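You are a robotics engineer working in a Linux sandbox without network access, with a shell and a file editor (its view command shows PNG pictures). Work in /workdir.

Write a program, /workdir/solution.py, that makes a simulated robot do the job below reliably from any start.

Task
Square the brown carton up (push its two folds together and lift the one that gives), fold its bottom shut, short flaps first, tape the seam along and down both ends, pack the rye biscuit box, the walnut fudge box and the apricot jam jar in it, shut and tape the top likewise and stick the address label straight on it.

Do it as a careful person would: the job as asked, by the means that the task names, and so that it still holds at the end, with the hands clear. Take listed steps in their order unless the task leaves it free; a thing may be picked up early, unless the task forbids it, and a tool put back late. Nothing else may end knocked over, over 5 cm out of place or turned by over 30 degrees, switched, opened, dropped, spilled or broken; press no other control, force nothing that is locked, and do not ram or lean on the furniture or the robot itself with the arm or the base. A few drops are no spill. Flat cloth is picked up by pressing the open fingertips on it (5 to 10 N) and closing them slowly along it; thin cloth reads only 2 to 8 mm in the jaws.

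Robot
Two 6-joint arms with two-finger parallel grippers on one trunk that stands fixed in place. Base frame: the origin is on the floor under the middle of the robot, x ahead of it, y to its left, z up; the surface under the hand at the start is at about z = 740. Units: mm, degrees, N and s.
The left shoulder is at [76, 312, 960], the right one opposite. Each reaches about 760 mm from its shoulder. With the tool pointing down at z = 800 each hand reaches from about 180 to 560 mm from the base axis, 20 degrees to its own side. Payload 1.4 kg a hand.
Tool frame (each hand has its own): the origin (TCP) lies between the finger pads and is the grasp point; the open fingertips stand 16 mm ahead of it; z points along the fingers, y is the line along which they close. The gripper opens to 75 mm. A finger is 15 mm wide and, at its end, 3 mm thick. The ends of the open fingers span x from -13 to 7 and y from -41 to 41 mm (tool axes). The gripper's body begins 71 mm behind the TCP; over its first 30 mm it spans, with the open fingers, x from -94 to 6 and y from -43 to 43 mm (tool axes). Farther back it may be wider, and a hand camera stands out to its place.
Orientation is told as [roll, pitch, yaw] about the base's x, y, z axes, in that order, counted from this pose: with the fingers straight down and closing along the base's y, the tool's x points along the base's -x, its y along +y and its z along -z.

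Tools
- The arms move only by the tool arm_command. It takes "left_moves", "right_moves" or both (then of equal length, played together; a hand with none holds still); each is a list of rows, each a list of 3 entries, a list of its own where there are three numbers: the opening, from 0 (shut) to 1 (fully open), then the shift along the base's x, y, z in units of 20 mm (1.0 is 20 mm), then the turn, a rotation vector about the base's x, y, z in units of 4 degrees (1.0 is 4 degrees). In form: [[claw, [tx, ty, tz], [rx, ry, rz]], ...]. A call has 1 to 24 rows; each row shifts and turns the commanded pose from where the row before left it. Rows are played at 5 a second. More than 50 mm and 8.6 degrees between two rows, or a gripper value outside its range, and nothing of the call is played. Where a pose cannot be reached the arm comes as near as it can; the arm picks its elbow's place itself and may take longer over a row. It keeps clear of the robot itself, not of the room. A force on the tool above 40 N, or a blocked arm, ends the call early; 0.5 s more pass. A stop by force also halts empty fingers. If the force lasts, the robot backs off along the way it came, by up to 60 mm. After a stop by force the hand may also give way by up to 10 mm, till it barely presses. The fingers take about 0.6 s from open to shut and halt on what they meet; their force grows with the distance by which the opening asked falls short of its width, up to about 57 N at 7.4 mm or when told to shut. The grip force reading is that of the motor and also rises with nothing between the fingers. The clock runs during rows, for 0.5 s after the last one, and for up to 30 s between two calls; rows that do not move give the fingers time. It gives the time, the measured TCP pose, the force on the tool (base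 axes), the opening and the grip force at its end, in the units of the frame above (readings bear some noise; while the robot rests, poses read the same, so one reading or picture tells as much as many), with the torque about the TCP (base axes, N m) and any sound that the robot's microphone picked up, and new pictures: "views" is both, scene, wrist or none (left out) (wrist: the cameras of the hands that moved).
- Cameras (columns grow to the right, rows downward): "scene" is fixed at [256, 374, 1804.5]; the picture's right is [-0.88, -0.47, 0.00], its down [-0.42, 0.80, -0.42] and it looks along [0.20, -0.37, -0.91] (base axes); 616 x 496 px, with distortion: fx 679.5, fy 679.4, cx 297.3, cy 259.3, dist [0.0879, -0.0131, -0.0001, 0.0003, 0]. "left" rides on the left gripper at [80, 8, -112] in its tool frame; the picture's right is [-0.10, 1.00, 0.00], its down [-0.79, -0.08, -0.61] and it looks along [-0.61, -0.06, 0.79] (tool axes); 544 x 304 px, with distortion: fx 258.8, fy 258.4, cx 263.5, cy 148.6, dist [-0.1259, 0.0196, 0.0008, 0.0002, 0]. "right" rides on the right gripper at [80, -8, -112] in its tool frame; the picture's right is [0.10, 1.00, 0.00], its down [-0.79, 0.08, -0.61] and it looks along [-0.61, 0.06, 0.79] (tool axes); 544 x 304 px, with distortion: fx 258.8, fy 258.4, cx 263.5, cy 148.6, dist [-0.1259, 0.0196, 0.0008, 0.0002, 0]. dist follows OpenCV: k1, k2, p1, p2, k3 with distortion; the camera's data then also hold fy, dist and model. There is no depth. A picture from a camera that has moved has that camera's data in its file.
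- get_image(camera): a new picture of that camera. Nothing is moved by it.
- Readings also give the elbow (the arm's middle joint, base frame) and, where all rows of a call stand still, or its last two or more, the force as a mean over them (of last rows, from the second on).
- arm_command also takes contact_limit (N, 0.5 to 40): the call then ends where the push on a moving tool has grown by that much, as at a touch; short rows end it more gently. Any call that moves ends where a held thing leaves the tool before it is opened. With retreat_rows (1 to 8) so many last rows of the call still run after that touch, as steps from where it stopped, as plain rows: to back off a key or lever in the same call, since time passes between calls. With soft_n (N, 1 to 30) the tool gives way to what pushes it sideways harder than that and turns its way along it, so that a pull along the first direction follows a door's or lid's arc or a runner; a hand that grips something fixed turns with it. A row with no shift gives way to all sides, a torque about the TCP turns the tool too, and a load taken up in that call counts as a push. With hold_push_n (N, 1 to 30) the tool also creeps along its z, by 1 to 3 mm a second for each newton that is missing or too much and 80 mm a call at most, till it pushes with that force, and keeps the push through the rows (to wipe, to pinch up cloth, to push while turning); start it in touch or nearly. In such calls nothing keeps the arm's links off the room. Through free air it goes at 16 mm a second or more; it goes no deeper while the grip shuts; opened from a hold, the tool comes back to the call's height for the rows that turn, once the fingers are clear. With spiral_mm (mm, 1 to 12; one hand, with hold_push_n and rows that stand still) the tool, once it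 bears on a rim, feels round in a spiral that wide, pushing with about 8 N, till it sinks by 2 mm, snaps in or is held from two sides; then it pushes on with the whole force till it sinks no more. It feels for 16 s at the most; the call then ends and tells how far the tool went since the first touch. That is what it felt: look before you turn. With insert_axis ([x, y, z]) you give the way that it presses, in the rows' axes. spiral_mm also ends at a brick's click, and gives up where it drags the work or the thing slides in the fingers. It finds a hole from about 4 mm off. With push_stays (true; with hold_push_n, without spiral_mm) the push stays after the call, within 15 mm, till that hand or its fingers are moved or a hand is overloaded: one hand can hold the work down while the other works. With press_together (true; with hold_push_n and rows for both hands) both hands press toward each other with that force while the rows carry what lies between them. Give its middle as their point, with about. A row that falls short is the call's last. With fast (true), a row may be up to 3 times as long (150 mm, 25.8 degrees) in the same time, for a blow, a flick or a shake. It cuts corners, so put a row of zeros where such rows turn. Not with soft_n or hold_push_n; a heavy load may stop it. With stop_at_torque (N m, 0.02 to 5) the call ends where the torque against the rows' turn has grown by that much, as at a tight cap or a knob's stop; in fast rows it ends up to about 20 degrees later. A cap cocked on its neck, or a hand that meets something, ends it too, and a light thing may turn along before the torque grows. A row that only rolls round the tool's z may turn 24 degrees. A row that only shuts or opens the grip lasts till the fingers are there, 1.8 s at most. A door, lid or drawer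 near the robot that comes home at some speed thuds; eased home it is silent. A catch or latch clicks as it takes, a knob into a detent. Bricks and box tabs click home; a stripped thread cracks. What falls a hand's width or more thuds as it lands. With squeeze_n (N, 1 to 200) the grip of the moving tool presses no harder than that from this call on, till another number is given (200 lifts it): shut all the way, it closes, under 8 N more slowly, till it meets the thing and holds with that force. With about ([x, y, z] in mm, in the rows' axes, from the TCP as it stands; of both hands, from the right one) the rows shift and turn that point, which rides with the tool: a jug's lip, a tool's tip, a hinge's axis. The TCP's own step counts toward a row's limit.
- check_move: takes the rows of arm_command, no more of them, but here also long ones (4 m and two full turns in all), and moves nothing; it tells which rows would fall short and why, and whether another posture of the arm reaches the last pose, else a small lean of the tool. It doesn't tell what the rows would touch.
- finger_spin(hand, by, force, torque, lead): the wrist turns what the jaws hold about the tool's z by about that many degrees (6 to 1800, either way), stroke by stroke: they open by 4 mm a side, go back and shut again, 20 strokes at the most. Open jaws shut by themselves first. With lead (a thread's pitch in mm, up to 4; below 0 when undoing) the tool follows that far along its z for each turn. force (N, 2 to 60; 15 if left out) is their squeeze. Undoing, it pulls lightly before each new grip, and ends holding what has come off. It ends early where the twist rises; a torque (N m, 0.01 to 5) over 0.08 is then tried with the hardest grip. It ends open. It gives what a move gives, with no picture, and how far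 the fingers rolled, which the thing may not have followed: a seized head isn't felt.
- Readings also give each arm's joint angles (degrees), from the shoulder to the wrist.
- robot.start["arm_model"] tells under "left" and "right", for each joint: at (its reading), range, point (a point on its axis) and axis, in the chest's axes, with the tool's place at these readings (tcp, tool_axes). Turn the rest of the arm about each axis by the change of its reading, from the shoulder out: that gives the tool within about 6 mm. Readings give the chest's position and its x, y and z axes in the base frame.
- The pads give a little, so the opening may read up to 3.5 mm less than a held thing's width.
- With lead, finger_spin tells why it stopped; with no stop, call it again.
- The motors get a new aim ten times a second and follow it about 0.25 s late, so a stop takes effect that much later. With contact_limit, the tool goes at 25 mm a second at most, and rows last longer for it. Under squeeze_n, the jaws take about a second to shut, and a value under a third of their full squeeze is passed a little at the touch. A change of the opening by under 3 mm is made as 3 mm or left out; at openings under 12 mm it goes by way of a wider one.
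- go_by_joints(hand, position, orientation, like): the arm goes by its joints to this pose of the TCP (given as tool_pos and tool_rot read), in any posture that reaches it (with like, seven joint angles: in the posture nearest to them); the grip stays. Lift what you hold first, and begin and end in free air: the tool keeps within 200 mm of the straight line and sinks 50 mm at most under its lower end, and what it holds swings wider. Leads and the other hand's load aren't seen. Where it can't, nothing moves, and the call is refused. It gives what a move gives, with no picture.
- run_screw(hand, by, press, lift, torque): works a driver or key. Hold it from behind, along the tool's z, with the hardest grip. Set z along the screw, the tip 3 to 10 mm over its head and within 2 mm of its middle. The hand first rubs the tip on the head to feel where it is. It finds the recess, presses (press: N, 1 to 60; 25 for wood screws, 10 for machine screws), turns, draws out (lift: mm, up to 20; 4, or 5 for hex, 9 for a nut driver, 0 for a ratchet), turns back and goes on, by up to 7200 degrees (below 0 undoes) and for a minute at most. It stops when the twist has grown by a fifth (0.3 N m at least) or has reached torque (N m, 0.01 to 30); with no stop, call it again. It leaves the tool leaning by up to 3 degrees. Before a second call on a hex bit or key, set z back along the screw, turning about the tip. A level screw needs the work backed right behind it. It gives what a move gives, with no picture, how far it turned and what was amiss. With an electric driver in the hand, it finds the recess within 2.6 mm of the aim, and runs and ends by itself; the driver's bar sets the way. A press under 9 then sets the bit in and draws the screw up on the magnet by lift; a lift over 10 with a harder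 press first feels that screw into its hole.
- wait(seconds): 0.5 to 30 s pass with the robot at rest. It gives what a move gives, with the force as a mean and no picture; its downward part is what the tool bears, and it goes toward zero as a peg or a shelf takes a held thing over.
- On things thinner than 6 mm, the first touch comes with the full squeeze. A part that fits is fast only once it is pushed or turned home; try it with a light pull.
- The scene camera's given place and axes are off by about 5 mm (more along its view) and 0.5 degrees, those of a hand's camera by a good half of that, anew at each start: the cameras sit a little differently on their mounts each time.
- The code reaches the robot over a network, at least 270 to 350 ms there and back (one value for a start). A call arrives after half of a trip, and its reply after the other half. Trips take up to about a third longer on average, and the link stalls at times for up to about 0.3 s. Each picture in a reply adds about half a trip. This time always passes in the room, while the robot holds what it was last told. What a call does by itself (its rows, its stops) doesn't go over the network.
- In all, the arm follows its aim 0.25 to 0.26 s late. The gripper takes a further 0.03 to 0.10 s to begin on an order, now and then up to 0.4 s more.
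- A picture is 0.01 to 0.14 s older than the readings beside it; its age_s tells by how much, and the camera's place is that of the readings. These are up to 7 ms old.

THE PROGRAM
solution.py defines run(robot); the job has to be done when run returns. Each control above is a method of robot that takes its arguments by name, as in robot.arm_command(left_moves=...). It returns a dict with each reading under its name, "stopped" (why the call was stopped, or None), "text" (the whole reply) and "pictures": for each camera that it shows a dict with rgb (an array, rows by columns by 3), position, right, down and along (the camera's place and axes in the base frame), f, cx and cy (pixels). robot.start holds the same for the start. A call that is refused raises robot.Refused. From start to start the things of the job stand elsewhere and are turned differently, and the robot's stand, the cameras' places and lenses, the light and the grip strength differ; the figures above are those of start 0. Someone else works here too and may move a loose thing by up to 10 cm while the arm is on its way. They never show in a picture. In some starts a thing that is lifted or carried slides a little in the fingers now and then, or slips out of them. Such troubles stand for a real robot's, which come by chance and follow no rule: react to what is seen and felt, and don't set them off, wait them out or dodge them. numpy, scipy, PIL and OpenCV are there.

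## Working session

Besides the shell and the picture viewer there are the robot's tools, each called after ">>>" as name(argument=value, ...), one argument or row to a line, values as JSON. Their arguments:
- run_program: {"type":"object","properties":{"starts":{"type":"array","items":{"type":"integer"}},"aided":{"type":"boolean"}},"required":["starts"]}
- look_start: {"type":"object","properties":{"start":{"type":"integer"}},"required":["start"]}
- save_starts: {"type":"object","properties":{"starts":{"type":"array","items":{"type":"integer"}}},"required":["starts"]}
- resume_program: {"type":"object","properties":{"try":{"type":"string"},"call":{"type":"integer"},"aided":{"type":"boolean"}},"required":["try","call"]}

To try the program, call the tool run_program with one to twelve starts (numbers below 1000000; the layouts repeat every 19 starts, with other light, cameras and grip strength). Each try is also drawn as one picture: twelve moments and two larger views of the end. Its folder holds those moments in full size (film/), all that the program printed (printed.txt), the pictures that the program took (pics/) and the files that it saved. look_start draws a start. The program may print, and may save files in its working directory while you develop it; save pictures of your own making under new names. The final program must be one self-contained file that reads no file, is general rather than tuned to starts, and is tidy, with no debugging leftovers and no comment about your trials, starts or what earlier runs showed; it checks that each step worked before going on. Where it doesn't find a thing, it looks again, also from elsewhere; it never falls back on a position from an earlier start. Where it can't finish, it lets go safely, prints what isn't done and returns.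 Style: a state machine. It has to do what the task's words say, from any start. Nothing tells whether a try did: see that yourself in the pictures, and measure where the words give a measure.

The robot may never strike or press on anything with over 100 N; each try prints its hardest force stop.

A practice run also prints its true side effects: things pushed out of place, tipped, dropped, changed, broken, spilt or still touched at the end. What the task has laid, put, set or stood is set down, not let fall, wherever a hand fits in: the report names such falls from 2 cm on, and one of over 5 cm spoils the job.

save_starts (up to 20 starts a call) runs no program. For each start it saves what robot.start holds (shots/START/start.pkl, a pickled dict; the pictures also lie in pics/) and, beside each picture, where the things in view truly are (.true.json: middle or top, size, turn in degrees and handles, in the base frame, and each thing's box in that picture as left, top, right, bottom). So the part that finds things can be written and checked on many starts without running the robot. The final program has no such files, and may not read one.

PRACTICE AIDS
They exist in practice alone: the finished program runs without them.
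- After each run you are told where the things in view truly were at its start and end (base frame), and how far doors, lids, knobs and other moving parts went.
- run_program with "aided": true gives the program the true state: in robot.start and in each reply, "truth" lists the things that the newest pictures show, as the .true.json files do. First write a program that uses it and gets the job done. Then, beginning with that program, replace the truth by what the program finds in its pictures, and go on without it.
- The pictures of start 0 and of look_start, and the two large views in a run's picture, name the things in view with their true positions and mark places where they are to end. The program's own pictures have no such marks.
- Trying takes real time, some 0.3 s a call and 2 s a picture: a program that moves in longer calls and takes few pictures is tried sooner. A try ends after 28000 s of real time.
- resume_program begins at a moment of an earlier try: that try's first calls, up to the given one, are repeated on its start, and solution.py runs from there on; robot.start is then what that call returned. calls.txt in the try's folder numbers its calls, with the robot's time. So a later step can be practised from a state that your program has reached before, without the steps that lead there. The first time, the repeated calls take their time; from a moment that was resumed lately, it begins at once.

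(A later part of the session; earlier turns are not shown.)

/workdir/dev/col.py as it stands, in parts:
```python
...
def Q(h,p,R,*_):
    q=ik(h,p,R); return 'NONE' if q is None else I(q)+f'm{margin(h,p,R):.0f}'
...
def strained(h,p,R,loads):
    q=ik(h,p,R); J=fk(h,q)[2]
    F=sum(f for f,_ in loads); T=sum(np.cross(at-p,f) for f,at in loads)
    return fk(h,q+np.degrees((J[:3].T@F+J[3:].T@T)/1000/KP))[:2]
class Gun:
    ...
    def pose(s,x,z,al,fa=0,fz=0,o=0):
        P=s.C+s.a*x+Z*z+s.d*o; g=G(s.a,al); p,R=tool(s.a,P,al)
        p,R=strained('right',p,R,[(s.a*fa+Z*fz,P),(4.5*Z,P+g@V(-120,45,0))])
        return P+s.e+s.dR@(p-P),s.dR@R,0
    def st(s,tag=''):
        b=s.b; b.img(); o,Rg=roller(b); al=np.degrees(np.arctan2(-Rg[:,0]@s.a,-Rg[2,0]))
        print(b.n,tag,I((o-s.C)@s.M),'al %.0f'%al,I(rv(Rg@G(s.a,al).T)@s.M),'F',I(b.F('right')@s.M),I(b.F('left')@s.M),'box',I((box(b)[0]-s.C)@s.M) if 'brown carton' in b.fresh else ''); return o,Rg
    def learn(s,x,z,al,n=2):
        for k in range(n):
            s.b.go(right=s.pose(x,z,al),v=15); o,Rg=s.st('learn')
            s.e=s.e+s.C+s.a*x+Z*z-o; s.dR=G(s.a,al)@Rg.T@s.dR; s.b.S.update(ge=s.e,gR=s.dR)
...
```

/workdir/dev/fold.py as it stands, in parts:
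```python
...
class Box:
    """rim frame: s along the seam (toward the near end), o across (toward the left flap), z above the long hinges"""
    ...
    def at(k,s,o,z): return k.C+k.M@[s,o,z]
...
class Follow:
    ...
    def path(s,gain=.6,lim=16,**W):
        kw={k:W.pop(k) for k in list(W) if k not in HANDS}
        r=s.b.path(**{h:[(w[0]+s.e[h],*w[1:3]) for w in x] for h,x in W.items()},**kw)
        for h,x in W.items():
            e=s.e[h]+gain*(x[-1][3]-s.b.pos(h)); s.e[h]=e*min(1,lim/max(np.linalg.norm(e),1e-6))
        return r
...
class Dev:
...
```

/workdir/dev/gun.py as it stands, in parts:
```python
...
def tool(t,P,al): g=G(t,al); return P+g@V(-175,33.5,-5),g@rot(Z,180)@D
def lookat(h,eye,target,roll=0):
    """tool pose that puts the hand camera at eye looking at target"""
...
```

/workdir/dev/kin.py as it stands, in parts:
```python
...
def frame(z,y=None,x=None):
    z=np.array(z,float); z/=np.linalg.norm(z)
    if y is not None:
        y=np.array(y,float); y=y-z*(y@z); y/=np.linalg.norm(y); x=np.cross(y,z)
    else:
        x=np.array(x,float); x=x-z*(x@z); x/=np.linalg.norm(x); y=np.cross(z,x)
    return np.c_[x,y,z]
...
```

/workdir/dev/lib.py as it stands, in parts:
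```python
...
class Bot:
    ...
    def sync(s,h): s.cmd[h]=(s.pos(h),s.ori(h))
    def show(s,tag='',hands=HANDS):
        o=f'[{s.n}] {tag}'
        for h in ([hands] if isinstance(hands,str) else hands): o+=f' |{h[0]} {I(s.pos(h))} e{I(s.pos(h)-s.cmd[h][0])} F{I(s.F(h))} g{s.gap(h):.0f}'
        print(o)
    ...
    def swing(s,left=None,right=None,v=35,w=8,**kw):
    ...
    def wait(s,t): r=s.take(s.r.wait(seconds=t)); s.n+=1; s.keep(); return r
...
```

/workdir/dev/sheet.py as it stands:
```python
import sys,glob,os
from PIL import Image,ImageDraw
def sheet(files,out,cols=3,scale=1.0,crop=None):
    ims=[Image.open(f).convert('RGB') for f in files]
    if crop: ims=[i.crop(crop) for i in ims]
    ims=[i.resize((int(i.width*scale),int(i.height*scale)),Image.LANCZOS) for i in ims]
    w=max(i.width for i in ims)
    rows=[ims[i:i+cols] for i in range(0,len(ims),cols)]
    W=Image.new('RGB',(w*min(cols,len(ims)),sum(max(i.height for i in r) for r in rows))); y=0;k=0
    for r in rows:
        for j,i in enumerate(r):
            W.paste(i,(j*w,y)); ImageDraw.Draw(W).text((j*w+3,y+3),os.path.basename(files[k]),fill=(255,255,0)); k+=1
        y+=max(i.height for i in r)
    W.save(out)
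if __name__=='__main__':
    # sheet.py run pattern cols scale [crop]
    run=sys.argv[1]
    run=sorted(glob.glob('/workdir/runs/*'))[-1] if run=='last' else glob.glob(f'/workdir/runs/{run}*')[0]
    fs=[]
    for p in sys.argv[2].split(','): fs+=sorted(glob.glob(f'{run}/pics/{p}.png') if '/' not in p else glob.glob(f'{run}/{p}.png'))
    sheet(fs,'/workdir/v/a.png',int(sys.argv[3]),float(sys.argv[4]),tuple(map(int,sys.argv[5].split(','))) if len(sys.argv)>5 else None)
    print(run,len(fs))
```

```bash
cd /workdir; for r in 056 057 058 059 061 062 063; do echo "#### $r"; tail -n +3 runs/${r}_start7/solution.py; cut -c1-170 runs/${r}_start7/printed.txt | tail -n 14; done
```

```text
#### 056
def run(robot):
    b=Bot(robot); b.verb=200
    C,a,d,T=where(b); C[2]=922
    RH=frame(dirn(T+180,42),y=d); Hd=lambda z,s=75:tip(C+a*s+Z*z,RH,1)
    b.by('right',Z*10-d*12,v=8); b.by('right',-a*40,v=10); b.by('right',-Z*18,v=6); b.go(left=(b.pos('left')+Z*10+a*10,None,0),v=8); b.go(left=(Hd(14,80)[0]+d*22,RH,0),v=10); b.go(left=Hd(14,80),v=6); b.go(left=Hd(-6),v=5); b.show(); where(b)
    b.by('right',Z*60-d*40); b.swing(right=(V(300,-472,880),D,.7)); C,a,d,T=where(b); C[2]=922
    b.mv('right',V(300,-472,768),v=12); b.jaw('right',0)
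    c=V(424,-447,0); b.by('right',V(0,0,20),v=10)
    b.path(right=[(c+rot(Z,x)@(V(300,-472,788)-c),rot(Z,x)@D) for x in range(0,56,5)]); b.by('right',V(0,0,-20),v=6); b.jaw('right',.7); b.by('right',V(0,0,90)); b.img(); g=b.T['red tape gun']
    Rg=rot(Z,g['yaw']); o=V(*g['centre'])+Rg@V(141.5,-50.5,0)
    R=Rg@rot(Z,-180)@D; p=o+Rg@V(-175,33.5,-5)
    b.path(right=[(p+V(0,0,90),Rg@rot(Z,x)@D) for x in (-60,-120,-180)],w=8)
    b.mv('right',p,v=12); b.jaw('right',0); b.by('right',V(0,0,170),v=15)
    W=tool(a,C-a*150+Z*30,0); b.swing(right=W); b.img('left'); b.show(); print(where(b),b.T['red tape gun'],b.last['right_tool_rot'],to_rpy(W[1]))
     bbf=90 btf=-2 bw=93 fbf=89 lbf=90 ltf=1 lw=87 (354,-104,868,-35,90)
  [2] hands 10 apart in row 0/2
  [3] hands 17 apart in row 0/4
  [4] hands 21 apart in row 0/3
  [5] hands 22 apart in row 1/2
  [6] hands 16 apart in row 0/6
[8]  |l (358,-7,945) e(29,-13,18) F(0,5,15) g74 |r (432,-75,940) e(7,5,6) F(0,0,5) g0
     bbf=90 btf=-7 bw=88 fbf=78 lbf=90 ltf=1 lw=92 rbf=90 (326,-119,865,-40,89)
     bbf=90 btf=-5 bw=88 fbf=78 lbf=90 ltf=1 lw=92 rbf=90 (326,-119,865,-40,89)
[26]  |l (359,-8,945) e(30,-14,18) F(2,3,13) g75 |r (511,-176,1106) e(-5,-3,-22) F(5,-1,-3) g22
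     bbf=90 bw=88 fbf=78 lbf=90 ltf=1 lw=92 rbf=90 rw=92 (326,-120,865,-40,89)
(array([372.4, -59.8, 918. ]), array([-0.8,  0.6, -0. ]), array([0.6, 0.8, 0. ]), np.float64(140.0)) {'name': 'red tape gun', 'centre': [518.0, -193.0, 1064.0], 'size': [
#### 057
def run(robot):
    b=Bot(robot); b.verb=200
    C,a,d,T=where(b); C[2]=922
    RH=frame(dirn(T+180,58),y=d); Hd=lambda z,s=80,o=0:tip(C+a*s+Z*z+d*o,RH,1)
    b.by('right',Z*10-d*15,v=8); b.by('right',-a*40,v=10); b.by('right',-Z*30,v=6); b.by('left',Z*60+d*20+a*20,v=15); b.go(left=(Hd(70,90,15)[0],RH,0)); C,a,d,T=where(b); C[2]=922; b.show()
    b.go(left=Hd(65,85,8),hold=2); b.img('left'); b.path(left=[Hd(25,85,6),Hd(-6,85)],v=8); b.show(); where(b)
    b.by('right',Z*70-d*40); b.swing(right=(V(300,-472,880),D,.7)); C,a,d,T=where(b); C[2]=922
    b.mv('right',V(300,-472,768),v=12); b.jaw('right',0)
    c=V(424,-447,0); b.by('right',V(0,0,20),v=10)
    b.path(right=[(c+rot(Z,x)@(V(300,-472,788)-c),rot(Z,x)@D) for x in range(0,56,5)]); b.by('right',V(0,0,-20),v=6); b.jaw('right',.7); b.by('right',V(0,0,90)); b.img(); g=b.T['red tape gun']
    Rg=rot(Z,g['yaw']); o=V(*g['centre'])+Rg@V(141.5,-50.5,0)
    R=Rg@rot(Z,-180)@D; p=o+Rg@V(-175,33.5,-5)
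    b.path(right=[(p+V(0,0,90),Rg@rot(Z,x)@D) for x in (-60,-120,-180)],w=8)
    b.mv('right',p,v=12); b.jaw('right',0); b.by('right',V(0,0,170),v=15)
    W=tool(a,C-a*150+Z*30,0); b.swing(right=W); M=np.c_[a,d,Z]
    for k in range(3):
        b.img(); o,Rg=roller(b); print((o-C)@M,rv(Rg@G(a,0).T)@M); p,R=b.cmd['right']; dR=G(a,0)@Rg.T
        b.mv('right',C-a*140-Z*45+dR@(p-o),dR@R,v=15)
    b.img(); o,Rg=roller(b); print((o-C)@M,rv(Rg@G(a,0).T)@M); b.show(); print(b.cmd['right'][0],to_rpy(b.cmd['right'][1]))
    def st(tag):
        b.img(); print(tag,I((roller(b)[0]-C)@M),I(rv(roller(b)[1]@G(a,0).T)@M),'F',I(b.F('right')@M),I(b.F('left')@M),[k for k in b.fresh if 'tape' in k and 'gun' not in k]); b.angles()
    for k in (20,15,15,15): b.by('right',a*k,v=5); st('in')
    for k in (20,20,15): b.by('right',Z*k,v=5); st('up')
    b.by('right',-a*70+Z*10,v=8); st('off')
     bbf=90 btf=-2 bw=93 fbf=89 lbf=90 ltf=1 lw=87 (354,-104,868,-35,90)
  [2] hands 9 apart in row 0/3
  [3] hands 20 apart in row 0/4
     bbf=90 btf=-3 bw=92 fbf=78 lbf=90 ltf=1 lw=88 rbf=90 (349,-110,868,-35,89)
[7]  |l (332,31,988) e(4,6,-18) F(2,-1,-1) g0 |r (438,-70,939) e(15,12,17) F(0,2,9) g0
  [10] note ['stopped in row 10 (left hand): the force on the tool passed its limit at 52 N (the readings are from after the stop); the commanded pose is now the measured
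[10] STOP stopped in row 10 (left hand): the force on the tool passed its limit at 52 N (the readings are from after the stop); the commanded pose is now the me |l (326,1
#### 058
def run(robot):
    b=Bot(robot); b.verb=200; b.grip['right']=0; b.grip['left']=1
    C,a,d,T=where(b); C[2]=922; M=np.c_[a,d,Z]
    for k in range(3):
        b.img(); o,Rg=roller(b); print((o-C)@M,rv(Rg@G(a,0).T)@M); p,R=b.cmd['right']; dR=G(a,0)@Rg.T
        b.mv('right',C-a*140-Z*45+dR@(p-o),dR@R,v=15)
    def st(tag):
        b.img(); print(b.n,tag,I((roller(b)[0]-C)@M),I(rv(roller(b)[1]@G(a,0).T)@M),'F',I(b.F('right')@M),I(b.F('left')@M),[k for k in b.fresh if 'tape' in k and 'gun' not in k]); b.angles()
    st('')
    for k in (20,15,15,15): b.by('right',a*k,v=5); st('in')
    for k in (20,20,15): b.by('right',Z*k,v=5); st('up')
    b.by('right',-a*70+Z*10,v=8); st('off')
14 in (-118,4,-43) (0,-5,-2) F (-6,3,-4) (2,3,14) []
     bbf=90 btf=-5 bw=88 fbf=78 lbf=90 ltf=1 lw=92 rbf=90 rw=92 (326,-120,865,-40,89)
  [15] note ['heard: rip']
16 in (-118,3,-42) (-1,-8,-3) F (-7,1,-4) (2,3,14) []
     bbf=90 btf=-5 bw=88 fbf=78 lbf=90 ltf=1 lw=92 rbf=90 rw=92 (326,-120,865,-40,89)
  [17] note ['heard: rip']
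18 up (-117,5,-20) (-1,-8,-3) F (-5,0,-6) (3,3,13) []
     bbf=90 btf=-5 bw=88 fbf=78 lbf=90 ltf=1 lw=92 rbf=90 rw=92 (326,-120,865,-40,89)
20 up (-117,7,0) (-1,-8,-3) F (-4,-1,-5) (0,3,13) []
     bbf=90 btf=-5 bw=88 fbf=78 lbf=90 ltf=1 lw=92 rbf=90 rw=92 (326,-120,865,-40,89)
22 up (-111,0,5) (0,-7,-3) F (-4,1,-10) (1,2,14) []
     bbf=90 btf=-3 bw=88 fbf=77 lbf=90 ltf=2 lw=92 rbf=90 (322,-121,865,-41,89)
24 off (-147,7,21) (-1,-1,0) F (3,-2,-5) (0,3,12) []
     bbf=90 btf=-3 bw=88 fbf=77 lbf=90 ltf=2 lw=92 rbf=90 rw=92 (322,-121,865,-41,89)
#### 059
def run(robot):
    b=Bot(robot); b.verb=200; b.grip['right']=0; b.grip['left']=1
    C,a,d,T=where(b); C[2]=922; g=Gun(b,C,a); b.S.update(C=C,a=a)
    g.learn(-135,-50,0); print(g.e,rv(g.dR))
    g.run([(-116,-50,0,0,0),(-116,-50,0,7,0),(-116,-25,0,6,2),(-116,0,0,5,2),(-112,25,0,2,1),(-95,28,0,2,0),(-85,15,0,2,-6),(-50,14,0,2,-8),(-15,14,0,2,-8)])
    b.img('left')
7 (-116, -50, 0, 0, 0) (-117,0,-49) al 0 (0,0,0) F (-2,0,-3) (1,3,14)      bbf=90 bw=88 fbf=78 lbf=90 ltf=1 lw=92 rbf=90 rw=92 (326,-120,865,-40,89)
  [8] note ['heard: rip']
9 (-116, -50, 0, 7, 0) (-117,1,-49) al 1 (0,0,1) F (-6,0,-6) (2,2,14)      bbf=90 bw=88 fbf=78 lbf=90 ltf=1 lw=92 rbf=90 rw=92 (326,-120,865,-40,89)
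  [10] note ['heard: rip']
11 (-116, -25, 0, 6, 2) (-117,5,-19) al 1 (-1,0,1) F (-5,0,-7) (1,2,14)      bbf=90 bw=88 fbf=78 lbf=90 ltf=1 lw=92 rbf=90 rw=92 (326,-120,865,-40,89)
13 (-116, 0, 0, 5, 2) (-110,2,4) al -1 (-1,0,1) F (-2,-1,-7) (1,2,14)      bbf=90 bw=88 fbf=78 lbf=90 ltf=1 lw=92 rbf=90 rw=92 (325,-120,865,-40,89)
15 (-112, 25, 0, 2, 1) (-102,0,27) al -2 (0,0,1) F (-1,0,-6) (0,2,12)      bbf=90 bw=88 fbf=78 lbf=90 ltf=2 lw=92 rbf=90 rw=92 (324,-120,865,-41,89)
17 (-95, 28, 0, 2, 0) (-82,1,29) al -2 (0,0,1) F (-2,2,-3) (0,2,12)      bbf=90 bw=88 fbf=78 lbf=90 ltf=2 lw=92 rbf=90 rw=92 (324,-120,865,-41,89)
  [18] note ['heard: rip']
19 (-85, 15, 0, 2, -6) (-70,-4,12) al -3 (1,0,1) F (-2,1,2) (0,0,11)      bbf=90 bw=88 fbf=90 lbf=90 ltf=1 lw=92 rbf=90 rw=92 (324,-120,865,-41,89)
  [20] note ['heard: rip']
21 (-50, 14, 0, 2, -8) (-40,-5,12) al -1 (1,0,1) F (-3,3,3) (1,0,12)      bbf=90 bw=88 fbf=90 lbf=90 ltf=1 lw=92 rbf=90 rw=92 (324,-120,865,-41,89)
  [22] note ['heard: rip']
23 (-15, 14, 0, 2, -8) (-6,-5,12) al -1 (1,0,1) F (-3,2,3) (0,1,12)      bbf=90 bw=88 fbf=90 lbf=90 ltf=1 lw=92 rbf=90 rw=92 (324,-120,865,-41,89)
#### 061
def run(robot):
    b=Bot(robot); b.verb=200
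    C,a=b.S['C'],b.S['a']; g=Gun(b,C,a); d=g.d
    b.by('left',Z*90+a*10,v=10); b.by('left',a*30+Z*10+d*20); b.sync('left')
    R=frame(U(-Z-d*.7-a*.36),x=a); t=lambda z:tip(C+a*20+d*55+Z*z,R,0)
    b.path(left=[(b.pos('left')+d*50,R,0),t(40)]); e=t(40)[0]-b.pos('left'); print(e)
    b.go(left=(t(8)[0]+e,R),v=8); b.show()
    p,Rr=strained('left',t(3)[0],R,[(-14*Z,C+a*20+d*55)]); b.go(left=(p+e,Rr,0),v=5,w=2); b.show(); g.st('hold2'); b.img('left')
    g.run([(20,14,15,1,-7),(55,14,35,1,-7),(85,14,55,1,-6),(104,14,65,0,-3),(120,6,70,0,0),(118,-12,70,-3,0),(116,-30,70,-5,0),(116,-52,70,-5,0)])
    b.img('left')
    g.run([(116,-52,55,-4,0),(117,-52,45,-3,0),(118,-52,35,-3,0),(120,-52,25,-3,0)])
  [12] note ['heard: rip']
13 (85, 14, 55, 1, -6) (87,-5,12) al 55 (2,0,2) F (-2,-2,-3) (2,1,16) box (0,0,-3)
15 (104, 14, 65, 0, -3) (104,-5,16) al 66 (3,0,2) F (-3,-2,-4) (1,1,17) box (0,0,-3)
17 (120, 6, 70, 0, 0) (117,-2,21) al 73 (2,0,2) F (-3,-2,-3) (1,2,17) box (0,0,-3)
19 (118, -12, 70, -3, 0) (105,-7,12) al 76 (2,0,1) F (-1,-3,-3) (1,1,16) box (0,0,-3)
  [20] note ['heard: rip']
21 (116, -30, 70, -5, 0) (95,-9,13) al 80 (2,0,0) F (0,1,2) (1,1,17) box (0,0,-3)
23 (116, -52, 70, -5, 0) (89,-9,13) al 86 (2,0,0) F (1,-1,5) (0,1,17) box (0,0,-3)
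  [25] note ['heard: rip']
26 (116, -52, 55, -4, 0) (71,-8,13) al 72 (0,0,-1) F (0,1,4) (0,0,16) box (0,0,-4)
28 (117, -52, 45, -3, 0) (65,-5,12) al 61 (-2,0,-2) F (1,-2,8) (1,1,16) box (0,0,-4)
  [29] note ['heard: rip']
30 (118, -52, 35, -3, 0) (60,4,13) al 51 (-4,0,-3) F (2,-1,9) (1,1,17) box (0,0,-4)
32 (120, -52, 25, -3, 0) (65,18,14) al 38 (-8,0,-3) F (0,0,8) (1,1,16) box (0,0,-4)
#### 062
def run(robot):
    b=Bot(robot); b.verb=200
    C,a=b.S['C'],b.S['a']; g=Gun(b,C,a); d=g.d
    g.run([(135,-5,70),(135,-30,70),(116,-35,70,-4,0),(116,-65,70,-5,0)])
    b.img('left')
    g.run([(116,-62,58,-4,0),(117,-60,48,-3,0),(118,-58,38,-3,0),(120,-56,28,-3,0),(124,-56,18,-3,0)])
    g.run([(170,-50,30)])
state restored
2 (135, -5, 70) (132,-1,7) al 72 (2,0,2) F (-2,-1,-3) (1,1,17) box (0,0,-3)
4 (135, -30, 70) (131,-1,-14) al 73 (2,0,2) F (0,0,-2) (1,1,18) box (0,0,-3)
  [5] note ['heard: rip']
6 (116, -35, 70, -4, 0) (116,-1,-21) al 73 (2,0,3) F (7,1,-2) (1,1,17) box (0,0,-3)
  [7] note ['heard: rip']
8 (116, -65, 70, -5, 0) (116,1,-49) al 73 (1,0,3) F (5,-1,-4) (0,1,17) box (1,1,-3)
11 (116, -62, 58, -4, 0) (115,-1,-49) al 61 (1,0,2) F (7,3,-6) (1,1,17) box (1,1,-3)
13 (117, -60, 48, -3, 0) (115,-1,-49) al 50 (0,0,2) F (5,1,-6) (0,1,17) box (1,1,-3)
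  [14] note ['heard: snap']
15 (118, -58, 38, -3, 0) (116,1,-48) al 40 (0,0,2) F (5,0,-6) (1,1,17) box (1,1,-3)
17 (120, -56, 28, -3, 0) (122,1,-48) al 29 (-1,0,2) F (5,2,-5) (0,1,17) box (1,1,-3)
19 (124, -56, 18, -3, 0) (124,9,-43) al 20 (-2,0,2) F (4,3,-2) (1,1,17) box (1,1,-3)
21 (170, -50, 30) (164,-4,-48) al 32 (1,0,1) F (-2,-2,-4) (-1,2,17) box (1,1,-3)
#### 063
def run(robot):
    b=Bot(robot); b.verb=200
    C,a=b.S['C'],b.S['a']; g=Gun(b,C,a); d=g.d
    b.go(right=g.pose(170,60,20)); b.by('left',Z*60+d*40); b.go(right=g.pose(60,90,0,o=-60))
    g0=V(386,-455,769); o=g0+V(141.5,-50.5,0); c=V(424,-447,0); Rg=rot(Z,55); o=c+Rg@(o-c)
    R=Rg@rot(Z,-180)@D; p=o+Rg@V(-175,33.5,-5)
    b.swing(right=(p+Z*170,R,0)); b.mv('right',p+Z*20,v=15); b.show(); b.mv('right',p+Z*2,v=6); b.show(); b.jaw('right',.7); b.by('right',Z*120); b.img(); print(b.T['red tape gun'])
    b.swing(right=lookat('right',C-a*200-d*120+Z*40,C-a*100-Z*30),left=lookat('left',C+a*190+d*100+Z*90,C+a*100-Z*30)); b.img('left'); b.img('right'); where(b)
state restored
[5]  |l (425,48,977) e(-4,1,2) F(-1,0,-1) g0 |r (405,-527,798) e(1,-7,14) F(0,0,-3) g22
[6]  |l (425,48,977) e(-4,1,2) F(-3,2,-1) g0 |r (408,-527,781) e(5,-7,15) F(-1,-2,1) g22
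{'name': 'red tape gun', 'centre': [419.0, -489.0, 769.0], 'size': [307.0, 125.0, 58.0], 'yaw': 58.0, 'tilt': 0, 'foot_top_z': [740.0, 798.0], 'handles': [[384.0, -578.0,
     bbf=90 btf=-7 bw=88 fbf=90 lbf=90 ltf=1 lw=92 rbf=90 rtf=-1 rw=92 (312,-115,868,-27,89)
```

```bash
cd /workdir; tail -1 runs/080_start7/calls.txt; cd dev; cat > t.py <<'E'
from fold import *
for C,T in (((431,18,848),140),((410,20,848),153),((410,20,922),153),((400,70,848),155),((420,-30,848),150)):
    k=Box(C,T); print(C,T)
    for x,z,al in ((-135,-50,0),(-112,25,0),(-15,14,0),(20,14,15),(55,14,35),(104,14,65),(135,-30,70),(116,-65,70),(118,-58,38),(170,-50,30)):
        p,R=tool(k.a,k.at(x,0,z),al); print('  ',x,z,al,Q('right',p,R),end='')
    print()
E
python3 t.py
cd ..; cat > solution.py <<'E'
import sys; sys.path.insert(0,'/workdir/dev')
from fold import *
def run(robot):
    b=Bot(robot); b.verb=200; E=Dev(b); k=E.k; rep=E.rep
    g=b.T['red tape gun']; Rg=rot(Z,g['yaw']); o=V(*g['centre'])+Rg@V(141.5,-50.5,0)
    R=Rg@rot(Z,-180)@D; p=o+Rg@V(-175,33.5,-5)
    b.swing(right=(p+Z*90,R,.7)); b.mv('right',p,v=12); b.jaw('right',0,squeeze_n=200); b.by('right',V(0,0,170),v=15)
    b.swing(right=tool(k.a,k.at(-150,0,30),0)); b.S.update(C=k.C,a=k.a,ge=np.zeros(3),gR=np.eye(3)); g=Gun(b,k.C,k.a); a=k.a; d=k.d; C=k.C
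    g.learn(-140,-45,0); print(g.e@k.M,rv(g.dR)@k.M)
    g.run([(-116,-50,0,0,0),(-116,-50,0,7,0),(-116,-25,0,6,2),(-116,0,0,5,2),(-112,25,0,2,1),(-95,28,0,2,0),(-85,15,0,2,-6),(-50,14,0,2,-8),(-15,14,0,2,-8)])
    b.img('left')
    b.by('left',Z*90+a*10,v=10); b.by('left',a*30+Z*10+d*20); b.sync('left')
    R=frame(U(-Z-d*.7-a*.36),x=a); t=lambda z:tip(C+a*20+d*55+Z*z,R,0)
    b.path(left=[(b.pos('left')+d*50,R,0),t(40)]); e=t(40)[0]-b.pos('left'); print(e)
    b.go(left=(t(8)[0]+e,R),v=8); b.show()
    p,Rr=strained('left',t(3)[0],R,[(-14*Z,C+a*20+d*55)]); b.go(left=(p+e,Rr,0),v=5,w=2); b.show(); g.st('hold2')
    g.run([(20,14,15,1,-7),(55,14,35,1,-7),(85,14,55,1,-6),(104,14,65,0,-3),(135,-5,70),(135,-30,70),(116,-35,70,-4,0),(116,-65,70,-5,0),(116,-62,58,-4,0),(117,-60,48,-3,0),(118,-58,38,-3,0),(120,-56,30,-3,0),(170,-50,30)])
    b.go(right=g.pose(170,60,20)); b.by('left',Z*60+d*40); b.go(right=g.pose(60,90,0,o=-60))
    Rg=rot(Z,54); R=Rg@rot(Z,-180)@D; p=o+Rg@V(-175,33.5,-5)
    b.swing(right=(p+Z*170,R,0)); b.mv('right',p+Z*20,v=15); b.mv('right',p+Z*2,v=6); b.show(); b.jaw('right',.7); b.by('right',Z*120)
    b.swing(right=lookat('right',C-a*200-d*120+Z*60,C-a*100-Z*30),left=lookat('left',C+a*190+d*100+Z*110,C+a*100-Z*30)); b.img('left'); b.img('right'); b.swing(left=(V(330,400,960),D,1),right=(V(330,-400,980),D,1)); b.img(); b.wait(.5)
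E
```

```text
419 687.3 s wait
(431, 18, 848) 140
   -135 -50 0 (12,29,118,-57,52,0)m31   -112 25 0 (15,17,116,-42,55,0)m46   -15 14 0 (28,9,128,-47,68,0)m41   20 14 15 (44,4,134,-48,84,-15)m40   55 14 35 (63,9,134,-53,103,-35)m35   104 14 65 (83,31,126,-67,123,-65)m21   135 -30 70 (88,46,119,-74,128,-70)m14   116 -65 70 (86,52,120,-82,126,-70)m6   118 -58 38 (75,27,133,-71,115,-38)m17   170 -50 30 (78,25,130,-65,118,-30)m23
(410, 20, 848) 153
   -135 -50 0 (13,35,109,-53,40,0)m35   -112 25 0 (15,23,108,-40,42,0)m40   -15 14 0 (26,11,126,-47,53,0)m41   20 14 15 (40,1,137,-48,67,-15)m38   55 14 35 (60,-1,145,-54,87,-35)m30   104 14 65 (86,21,145,-75,113,-65)m13   135 -30 70 (93,38,140,-88,120,-70)m0   116 -65 70 (90,47,140,-97,117,-70)m-9   118 -58 38 (75,19,149,-78,102,-38)m10   170 -50 30 (80,14,147,-71,107,-30)m17
(410, 20, 922) 153
   -135 -50 0 (13,26,103,-39,40,0)m38   -112 25 0 (15,17,97,-24,42,0)m40   -15 14 0 (26,4,115,-29,53,0)m51   20 14 15 (40,-6,125,-29,67,-15)m50   55 14 35 (60,-11,134,-33,87,-35)m41   104 14 65 (86,5,140,-54,113,-65)m34   135 -30 70 (93,20,140,-70,120,-70)m18   116 -65 70 (90,27,143,-80,117,-70)m8   118 -58 38 (75,1,144,-55,102,-38)m31   170 -50 30 (80,-1,140,-49,107,-30)m35
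(400, 70, 848) 155
   -135 -50 0 (20,37,105,-52,45,0)m36   -112 25 0 (22,25,104,-39,47,0)m45   -15 14 0 (33,15,121,-46,58,0)m42   20 14 15 (46,7,131,-47,71,-15)m41   55 14 35 (65,7,137,-54,90,-35)m34   104 14 65 (88,26,135,-71,113,-65)m17   135 -30 70 (94,41,130,-82,119,-70)m6   116 -65 70 (92,49,131,-89,117,-70)m-1   118 -58 38 (78,24,140,-74,103,-38)m14   170 -50 30 (82,20,138,-68,107,-30)m20
(420, -30, 848) 150
   -135 -50 0 (6,33,112,-55,36,0)m33   -112 25 0 (8,20,111,-41,38,0)m36   -15 14 0 (18,8,130,-48,48,0)m40   20 14 15 (32,-4,142,-48,62,-15)m33   55 14 35 (55,-7,151,-53,85,-35)m24   104 14 65 (84,16,152,-79,114,-65)m9   135 -30 70 (91,36,147,-94,121,-70)m-6   116 -65 70 (88,47,147,-104,118,-70)m-16   118 -58 38 (71,14,157,-81,101,-38)m7   170 -50 30 (76,9,154,-73,106,-30)m15
```

>>> resume_program(
  try="080_start7",
  call=419,
  aided=true,
)

```text
start 7: the program ran to its end; ended at 809 s after 72 calls; force stops 1, the hardest at 40 N; side effects: parcel label feed is still touched; picture: runs/081_start7/film.png
truly, at the start (base frame, mm): brown carton middle [359.0, 25.0, 742.0], turned -90.0 degrees; rye biscuit box middle [400.0, 240.0, 760.0], turned -90.0 degrees; brown carton inside top [312.0, 25.0, 818.0], turned -90.0 degrees; walnut fudge box middle [305.0, 212.0, 758.0], turned -80.0 degrees; apricot jam jar middle [495.0, 230.0, 765.0], turned -90.0 degrees; address label middle [485.0, -320.0, 815.0], turned -90.0 degrees; brown carton back wall middle [359.0, -125.0, 751.0], turned to 178.0 degrees (shut 90.0, open 0.0); brown carton back bottom flap middle [268.0, -125.0, 751.0], turned to 0.0 degrees (shut 90.0, open 0.0); brown carton back top flap middle [451.0, -125.0, 751.0], turned to 0.0 degrees (shut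 90.0, open 0.0); brown carton front bottom flap middle [268.0, 25.0, 742.0], turned to 0.0 degrees (shut 90.0, open 0.0); brown carton left wall middle [359.0, 50.0, 748.0], turned to 2.0 degrees (shut 90.0, open 0.0); brown carton left bottom flap middle [272.0, 50.0, 748.0], turned to 0.0 degrees (shut 90.0, open 0.0); brown carton left top flap middle [447.0, 50.0, 748.0], turned to 0.0 degrees (shut 90.0, open 0.0); brown carton front top flap middle [451.0, 25.0, 742.0], turned to 0.0 degrees (shut 90.0, open 0.0); label feeder middle [515.0, -320.0, 777.0], turned -90.0 degrees; red tape gun middle [386.0, -455.0, 769.0], turned 0.0 degrees
truly, at the end (base frame, mm): brown carton middle [388.0, -64.0, 795.0], turned 147.0 degrees; address label middle [485.0, -320.0, 815.0], turned -90.0 degrees; brown carton back top flap middle [456.0, 29.0, 848.0], turned to 90.1 degrees (shut 90.0, open 0.0); label feeder middle [515.0, -320.0, 777.0], turned -90.0 degrees; brown carton back wall middle [477.0, 61.0, 795.0], turned to 87.7 degrees (shut 90.0, open 0.0); brown carton right top flap middle [378.0, 32.0, 844.0], turned to 89.8 degrees (shut 90.0, open 0.0); brown carton left top flap middle [487.0, -36.0, 844.0], turned to 89.8 degrees (shut 90.0, open 0.0); brown carton right wall middle [348.0, 54.0, 795.0], turned to 92.3 degrees (shut 90.0, open 0.0); brown carton front top flap middle [409.0, -33.0, 848.0], turned to 90.1 degrees (shut 90.0, open 0.0); brown carton left wall middle [518.0, -58.0, 795.0], turned to 92.3 degrees (shut 90.0, open 0.0); red tape gun middle [441.0, -491.0, 769.0], turned 54.0 degrees; parcel leaflet middle [705.0, -70.0, 873.0], turned -90.0 degrees
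truly, parts that move: brown carton back wall turns from 90 (shut) to 0 (open) degrees: 178 at the start, 87.6 to 178 on the way, 87.7 at the end; brown carton back bottom flap turns from 90 (shut) to 0 (open) degrees: 0 at the start, 0 to 90 on the way, 90 at the end; brown carton back top flap turns from 90 (shut) to 0 (open) degrees: 0 at the start, -14.6 to 90.3 on the way, 90.1 at the end; brown carton front bottom flap turns from 90 (shut) to 0 (open) degrees: 0 at the start, 0 to 90 on the way, 90 at the end; brown carton left wall turns from 90 (shut) to 0 (open) degrees: 2 at the start, 2 to 92.4 on the way, 92.3 at the end; brown carton left bottom flap turns from 90 (shut) to 0 (open) degrees: 0 at the start, 0 to 89.7 on the way, 89.7 at the end; brown carton left top flap turns from 90 (shut) to 0 (open) degrees: 0 at the start, 0 to 103.1 on the way, 89.8 at the end; brown carton front top flap turns from 90 (shut) to 0 (open) degrees: 0 at the start, -16.4 to 90.4 on the way, 90.1 at the end
5, 1, -7) (15,4,13) al 16 (0,0,0) F (-2,1,4) (0,2,15) box (-2,-153,0)
  [38] note ['heard: rip, rip']
39 (55, 14, 35, 1, -7) (46,-3,13) al 36 (1,0,-2) F (-1,-2,2) (1,3,16) box (-2,-153,0)
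  [40] note ['the left upper arm leant on something, up to 10 N', 'heard: rip']
41 (85, 14, 55, 1, -6) (59,-7,14) al 55 (-2,0,-6) F (-7,-6,3) (0,0,14) box (-2,-153,0)
  [42] note ['the left upper arm leant on something, up to 10 N', 'heard: rip']
43 (104, 14, 65, 0, -3) (77,5,13) al 66 (-2,0,-1) F (-7,-5,0) (0,0,15) box (-2,-153,0)
  [44] note ['the left upper arm leant on something, up to 8 N', 'heard: rip']
45 (135, -5, 70) (111,12,5) al 74 (-1,0,2) F (-5,-1,-1) (0,2,15) box (-2,-153,0)
  [46] note ['the left upper arm leant on something, up to 16 N', 'heard: rip']
47 (135, -30, 70) (118,15,-27) al 72 (-1,0,3) F (-1,-1,-3) (-2,3,17) box (-4,-153,0)
49 (116, -35, 70, -4, 0) (113,23,-35) al 71 (-2,0,5) F (8,1,-6) (-1,2,15) box (-4,-153,0)
  [50] note ["right hand out of reach, approached as far as the arm can: row 4 (row 4: the arm would meet the robot's body; short by 5.0 mm and 0.0 degrees)", 'the right forearm leant on something, up to 6 N']
51 (116, -65, 70, -5, 0) (113,24,-54) al 71 (-2,0,5) F (5,-1,-1) (-1,3,16) box (-4,-153,0)
  [52] note ['the right forearm leant on something, up to 6 N']
53 (116, -62, 58, -4, 0) (103,32,-56) al 59 (-5,0,2) F (12,1,-7) (-2,1,14) box (-18,-152,0)
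55 (117, -60, 48, -3, 0) (103,32,-53) al 49 (-5,0,1) F (9,2,-6) (-1,1,15) box (-18,-152,0)
  [56] note ['heard: snap']
57 (118, -58, 38, -3, 0) (104,29,-50) al 40 (-5,0,1) F (9,2,-6) (-2,1,14) box (-18,-152,0)
59 (120, -56, 30, -3, 0) (106,30,-47) al 33 (-5,0,1) F (10,3,-5) (-2,0,15) box (-18,-152,0)
61 (170, -50, 30) (118,17,-36) al 37 (-4,0,-2) F (-3,-5,-4) (-2,1,15) box (-18,-152,0)
  [62] note ['right hand out of reach, approached as far as the arm can: row 5 (row 5: the arm would meet the other arm; short by 25.0 mm and 2.0 degrees)', 'the left upper arm leant on something, up to 9 N']
[68]  |l (487,121,904) e(0,-1,2) F(-3,1,-1) g0 |r (424,-527,792) e(9,0,26) F(-1,-1,1) g22
  [71] note ['stopped in row 23 (right hand): the force on the tool passed its limit at 40 N (the readings are from after the stop); the commanded pose is now the measured one']
[71] STOP stopped in row 23 (right hand): the force on the tool passed its limit at 40 N (the readings are from after the stop); the commanded pose is now the m |l (457,89,859) e(0,0,0) F(-3,2,0) g0 |r (533,-301,841) e(0,0,0) F(-1,1,1) g53
```

View /workdir/runs/081_start7/film.png

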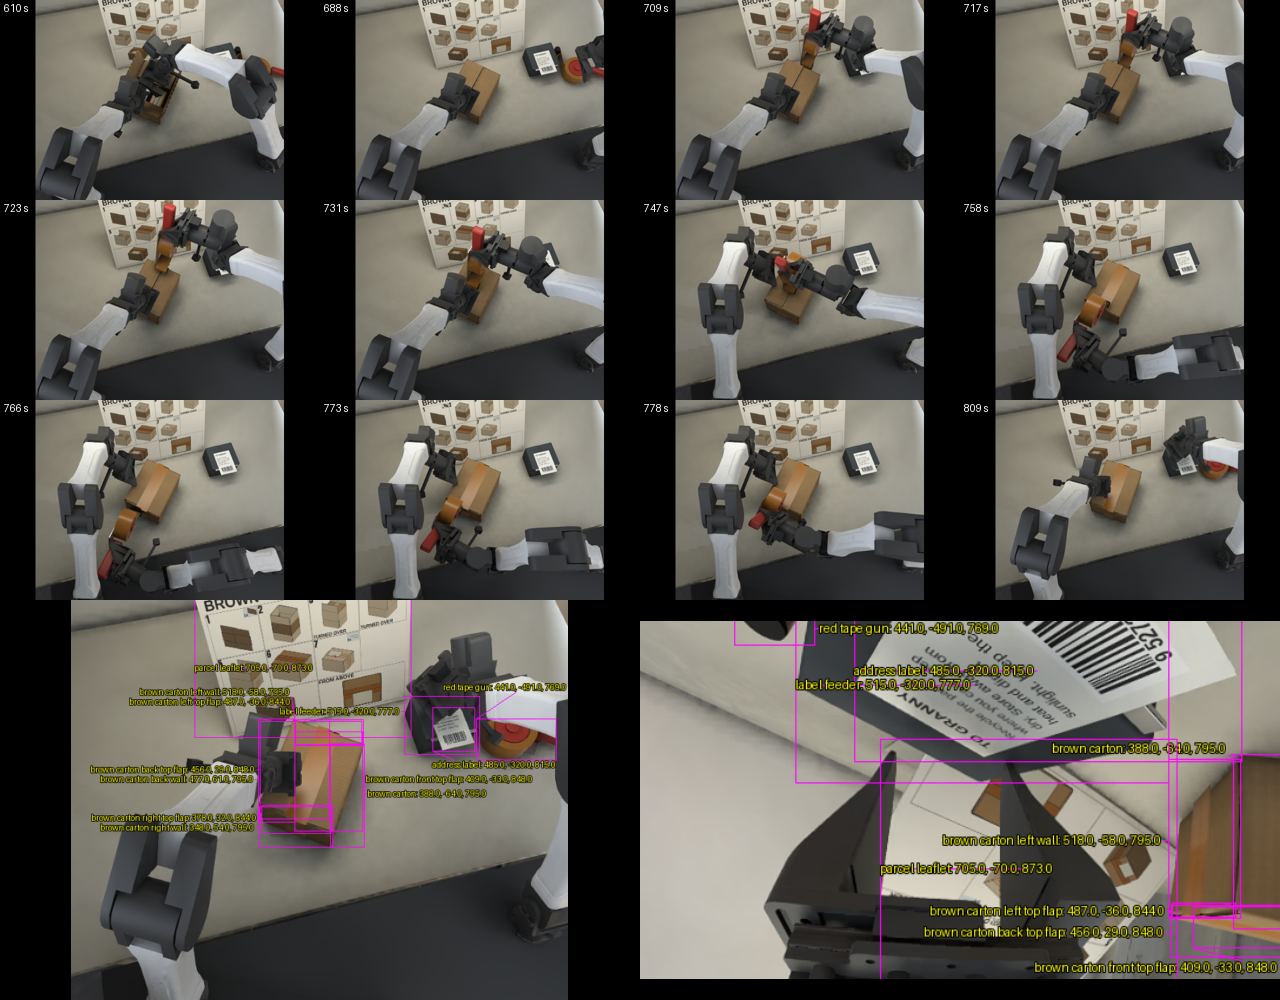

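```bash
cd /workdir; head -32 runs/081_start7/printed.txt | cut -c1-150; ls runs/081_start7/film
```

```text
state restored
8 learn (-130,-22,-55) al -2 (2,0,1) F (-1,0,-2) (4,1,22) box (-3,-152,0)
10 learn (-141,1,-47) al 1 (0,0,0) F (2,-3,-4) (3,1,21) box (-3,-152,0)
[-8.4 21.8 12.3] [-1.9 -1.7 -1.3]
12 (-116, -50, 0, 0, 0) (-119,-1,-54) al 0 (1,0,0) F (-3,2,-6) (3,2,20) box (-3,-152,0)
  [13] note ['heard: rip']
14 (-116, -50, 0, 7, 0) (-120,1,-54) al 1 (1,0,0) F (-4,-2,-4) (3,2,22) box (-3,-152,0)
  [15] note ['heard: snap, rip']
16 (-116, -25, 0, 6, 2) (-119,4,-26) al 1 (0,0,1) F (-5,1,-6) (4,2,21) box (-3,-152,0)
  [17] note ['heard: rip']
18 (-116, 0, 0, 5, 2) (-116,6,4) al 0 (-1,0,1) F (-5,2,-2) (3,2,22) box (-3,-152,0)
20 (-112, 25, 0, 2, 1) (-98,1,22) al -2 (0,0,1) F (-1,1,-6) (3,2,21) box (-3,-152,0)
22 (-95, 28, 0, 2, 0) (-82,0,23) al -2 (0,0,1) F (-1,0,-4) (3,3,22) box (-3,-152,0)
  [23] note ['heard: rip']
24 (-85, 15, 0, 2, -6) (-74,0,14) al -2 (0,0,1) F (-1,-1,5) (3,2,21) box (-3,-152,0)
  [25] note ['heard: rip']
26 (-50, 14, 0, 2, -8) (-43,3,14) al -1 (1,0,1) F (-3,2,4) (3,3,21) box (-3,-152,0)
  [27] note ['heard: rip']
28 (-15, 14, 0, 2, -8) (-8,3,14) al -1 (0,0,1) F (-2,1,4) (3,4,21) box (-3,-152,0)
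[-0.1 -0.1  0.3]
[33]  |l (454,77,871) e(-1,1,2) F(0,0,0) g0 |r (471,-8,1047) e(-8,-5,14) F(2,0,2) g22
[34]  |l (455,80,862) e(-6,-12,20) F(0,2,16) g0 |r (471,-8,1047) e(-8,-5,14) F(2,0,4) g22
35 hold2 (-6,1,13) al -2 (0,0,1) F (-1,2,4) (1,2,16) box (-2,-153,0)
  [36] note ['heard: rip']
37 (20, 14, 15, 1, -7) (15,4,13) al 16 (0,0,0) F (-2,1,4) (0,2,15) box (-2,-153,0)
  [38] note ['heard: rip, rip']
39 (55, 14, 35, 1, -7) (46,-3,13) al 36 (1,0,-2) F (-1,-2,2) (1,3,16) box (-2,-153,0)
  [40] note ['the left upper arm leant on something, up to 10 N', 'heard: rip']
41 (85, 14, 55, 1, -6) (59,-7,14) al 55 (-2,0,-6) F (-7,-6,3) (0,0,14) box (-2,-153,0)
  [42] note ['the left upper arm leant on something, up to 10 N', 'heard: rip']
43 (104, 14, 65, 0, -3) (77,5,13) al 66 (-2,0,-1) F (-7,-5,0) (0,0,15) box (-2,-153,0)
  [44] note ['the left upper arm leant on something, up to 8 N', 'heard: rip']
00_610s.png
01_688s.png
02_709s.png
03_717s.png
04_723s.png
05_731s.png
06_747s.png
07_758s.png
08_766s.png
09_773s.png
10_778s.png
11_809s.png
```

```bash
cd /workdir; ls runs/081_start7/pics | grep png | tail -30 | tr '\n' ' '; grep '"n": 40\|"n": 42\|"n": 46' runs/081_start7/log.jsonl | cut -c1-420; python3 - <<'E'
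import sys; sys.path.insert(0,'dev')
from sheet import sheet
import glob
F=sorted(glob.glob('runs/081_start7/pics/*scene.png'))
print([f[-14:] for f in F[-14:]])
sheet([F[-12],F[-11],F[-9],F[-7]],'v/a.png',2,1.0)
E
```

```text
504_scene.png 511_scene.png 513_scene.png 515_scene.png 517_scene.png 519_scene.png 521_scene.png 523_scene.png 525_scene.png 527_scene.png 529_scene.png 531_scene.png 532_left.png 538_scene.png 540_scene.png 542_scene.png 544_scene.png 546_scene.png 548_scene.png 550_scene.png 552_scene.png 554_scene.png 556_scene.png 558_scene.png 560_scene.png 562_scene.png 564_scene.png 575_scene.png {"n": 40, "h": "left", "moved": false, "stopped": false, "cp": [461.19878543262934, 91.32558401350967, 842.3698993784451], "cr": [-30.004753371485155, -12.64514038159123, -32.91191841988012], "p": [454.6, 79.7, 862.2], "r": [-36.2, -13.2, -30.7], "q": [17.3, 51.0, 0.0, 63.9, 61.9, 51.9, -16.6], "F": [-0.1, 0.3, 14.0], "T": [-0.07, 0.06, 0.01]}
{"n": 40, "h": "right", "moved": true, "stopped": false, "cp": [289.62636436164934, 166.21822843055918, 995.1052671755464], "cr": [-92.1828442971305, -36.961136829125486, 140.77589820155146], "p": [291.7, 144.6, 1001.6], "r": [-91.6, -37.0, 133.6], "q": [76.6, 22.1, 0.0, 128.0, -61.6, 124.0, -53.9], "F": [1.5, -9.1, 3.2], "T": [-0.02, -0.21, 0.22]}
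{"n": 42, "h": "left", "moved": false, "stopped": false, "cp": [461.19878543262934, 91.32558401350967, 842.3698993784451], "cr": [-30.004753371485155, -12.64514038159123, -32.91191841988012], "p": [454.5, 79.7, 862.2], "r": [-36.2, -13.2, -30.7], "q": [17.3, 51.0, 0.0, 63.9, 61.9, 51.9, -16.6], "F": [-0.1, 0.4, 14.7], "T": [0.0, 0.12, -0.04]}
{"n": 42, "h": "right", "moved": true, "stopped": false, "cp": [263.6087476063101, 189.90532132592125, 980.9436346470417], "cr": [-93.69442970918547, -24.872408281015808, 140.30172087871338], "p": [261.9, 172.0, 975.4], "r": [-90.9, -25.7, 133.5], "q": [82.2, 31.2, 0.0, 123.2, -65.5, 129.1, -65.0], "F": [1.8, -8.3, -0.5], "T": [0.19, -0.08, 0.18]}
{"n": 46, "h": "left", "moved": false, "stopped": false, "cp": [461.19878543262934, 91.32558401350967, 842.3698993784451], "cr": [-30.004753371485155, -12.64514038159123, -32.91191841988012], "p": [454.7, 79.3, 862.3], "r": [-36.2, -13.3, -30.6], "q": [17.4, 51.0, 0.0, 64.0, 61.7, 51.9, -16.5], "F": [3.9, 1.0, 16.7], "T": [-0.03, 0.11, -0.01]}
{"n": 46, "h": "right", "moved": true, "stopped": false, "cp": [234.25330332440444, 215.74080846569782, 931.2840058564079], "cr": [-94.55129377163101, -17.872983686733228, 140.14618456276708], "p": [223.2, 207.5, 918.9], "r": [-90.6, -19.4, 136.6], "q": [87.5, 45.6, 0.0, 116.2, -72.6, 131.1, -71.1], "F": [0.3, -1.1, -3.0], "T": [0.19, 0.21, 0.0]}
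['/540_scene.png', '/542_scene.png', '/544_scene.png', '/546_scene.png', '/548_scene.png', '/550_scene.png', '/552_scene.png', '/554_scene.png', '/556_scene.png', '/558_scene.png', '/560_scene.png', '/562_scene.png', '/564_scene.png', '/575_scene.png']
```

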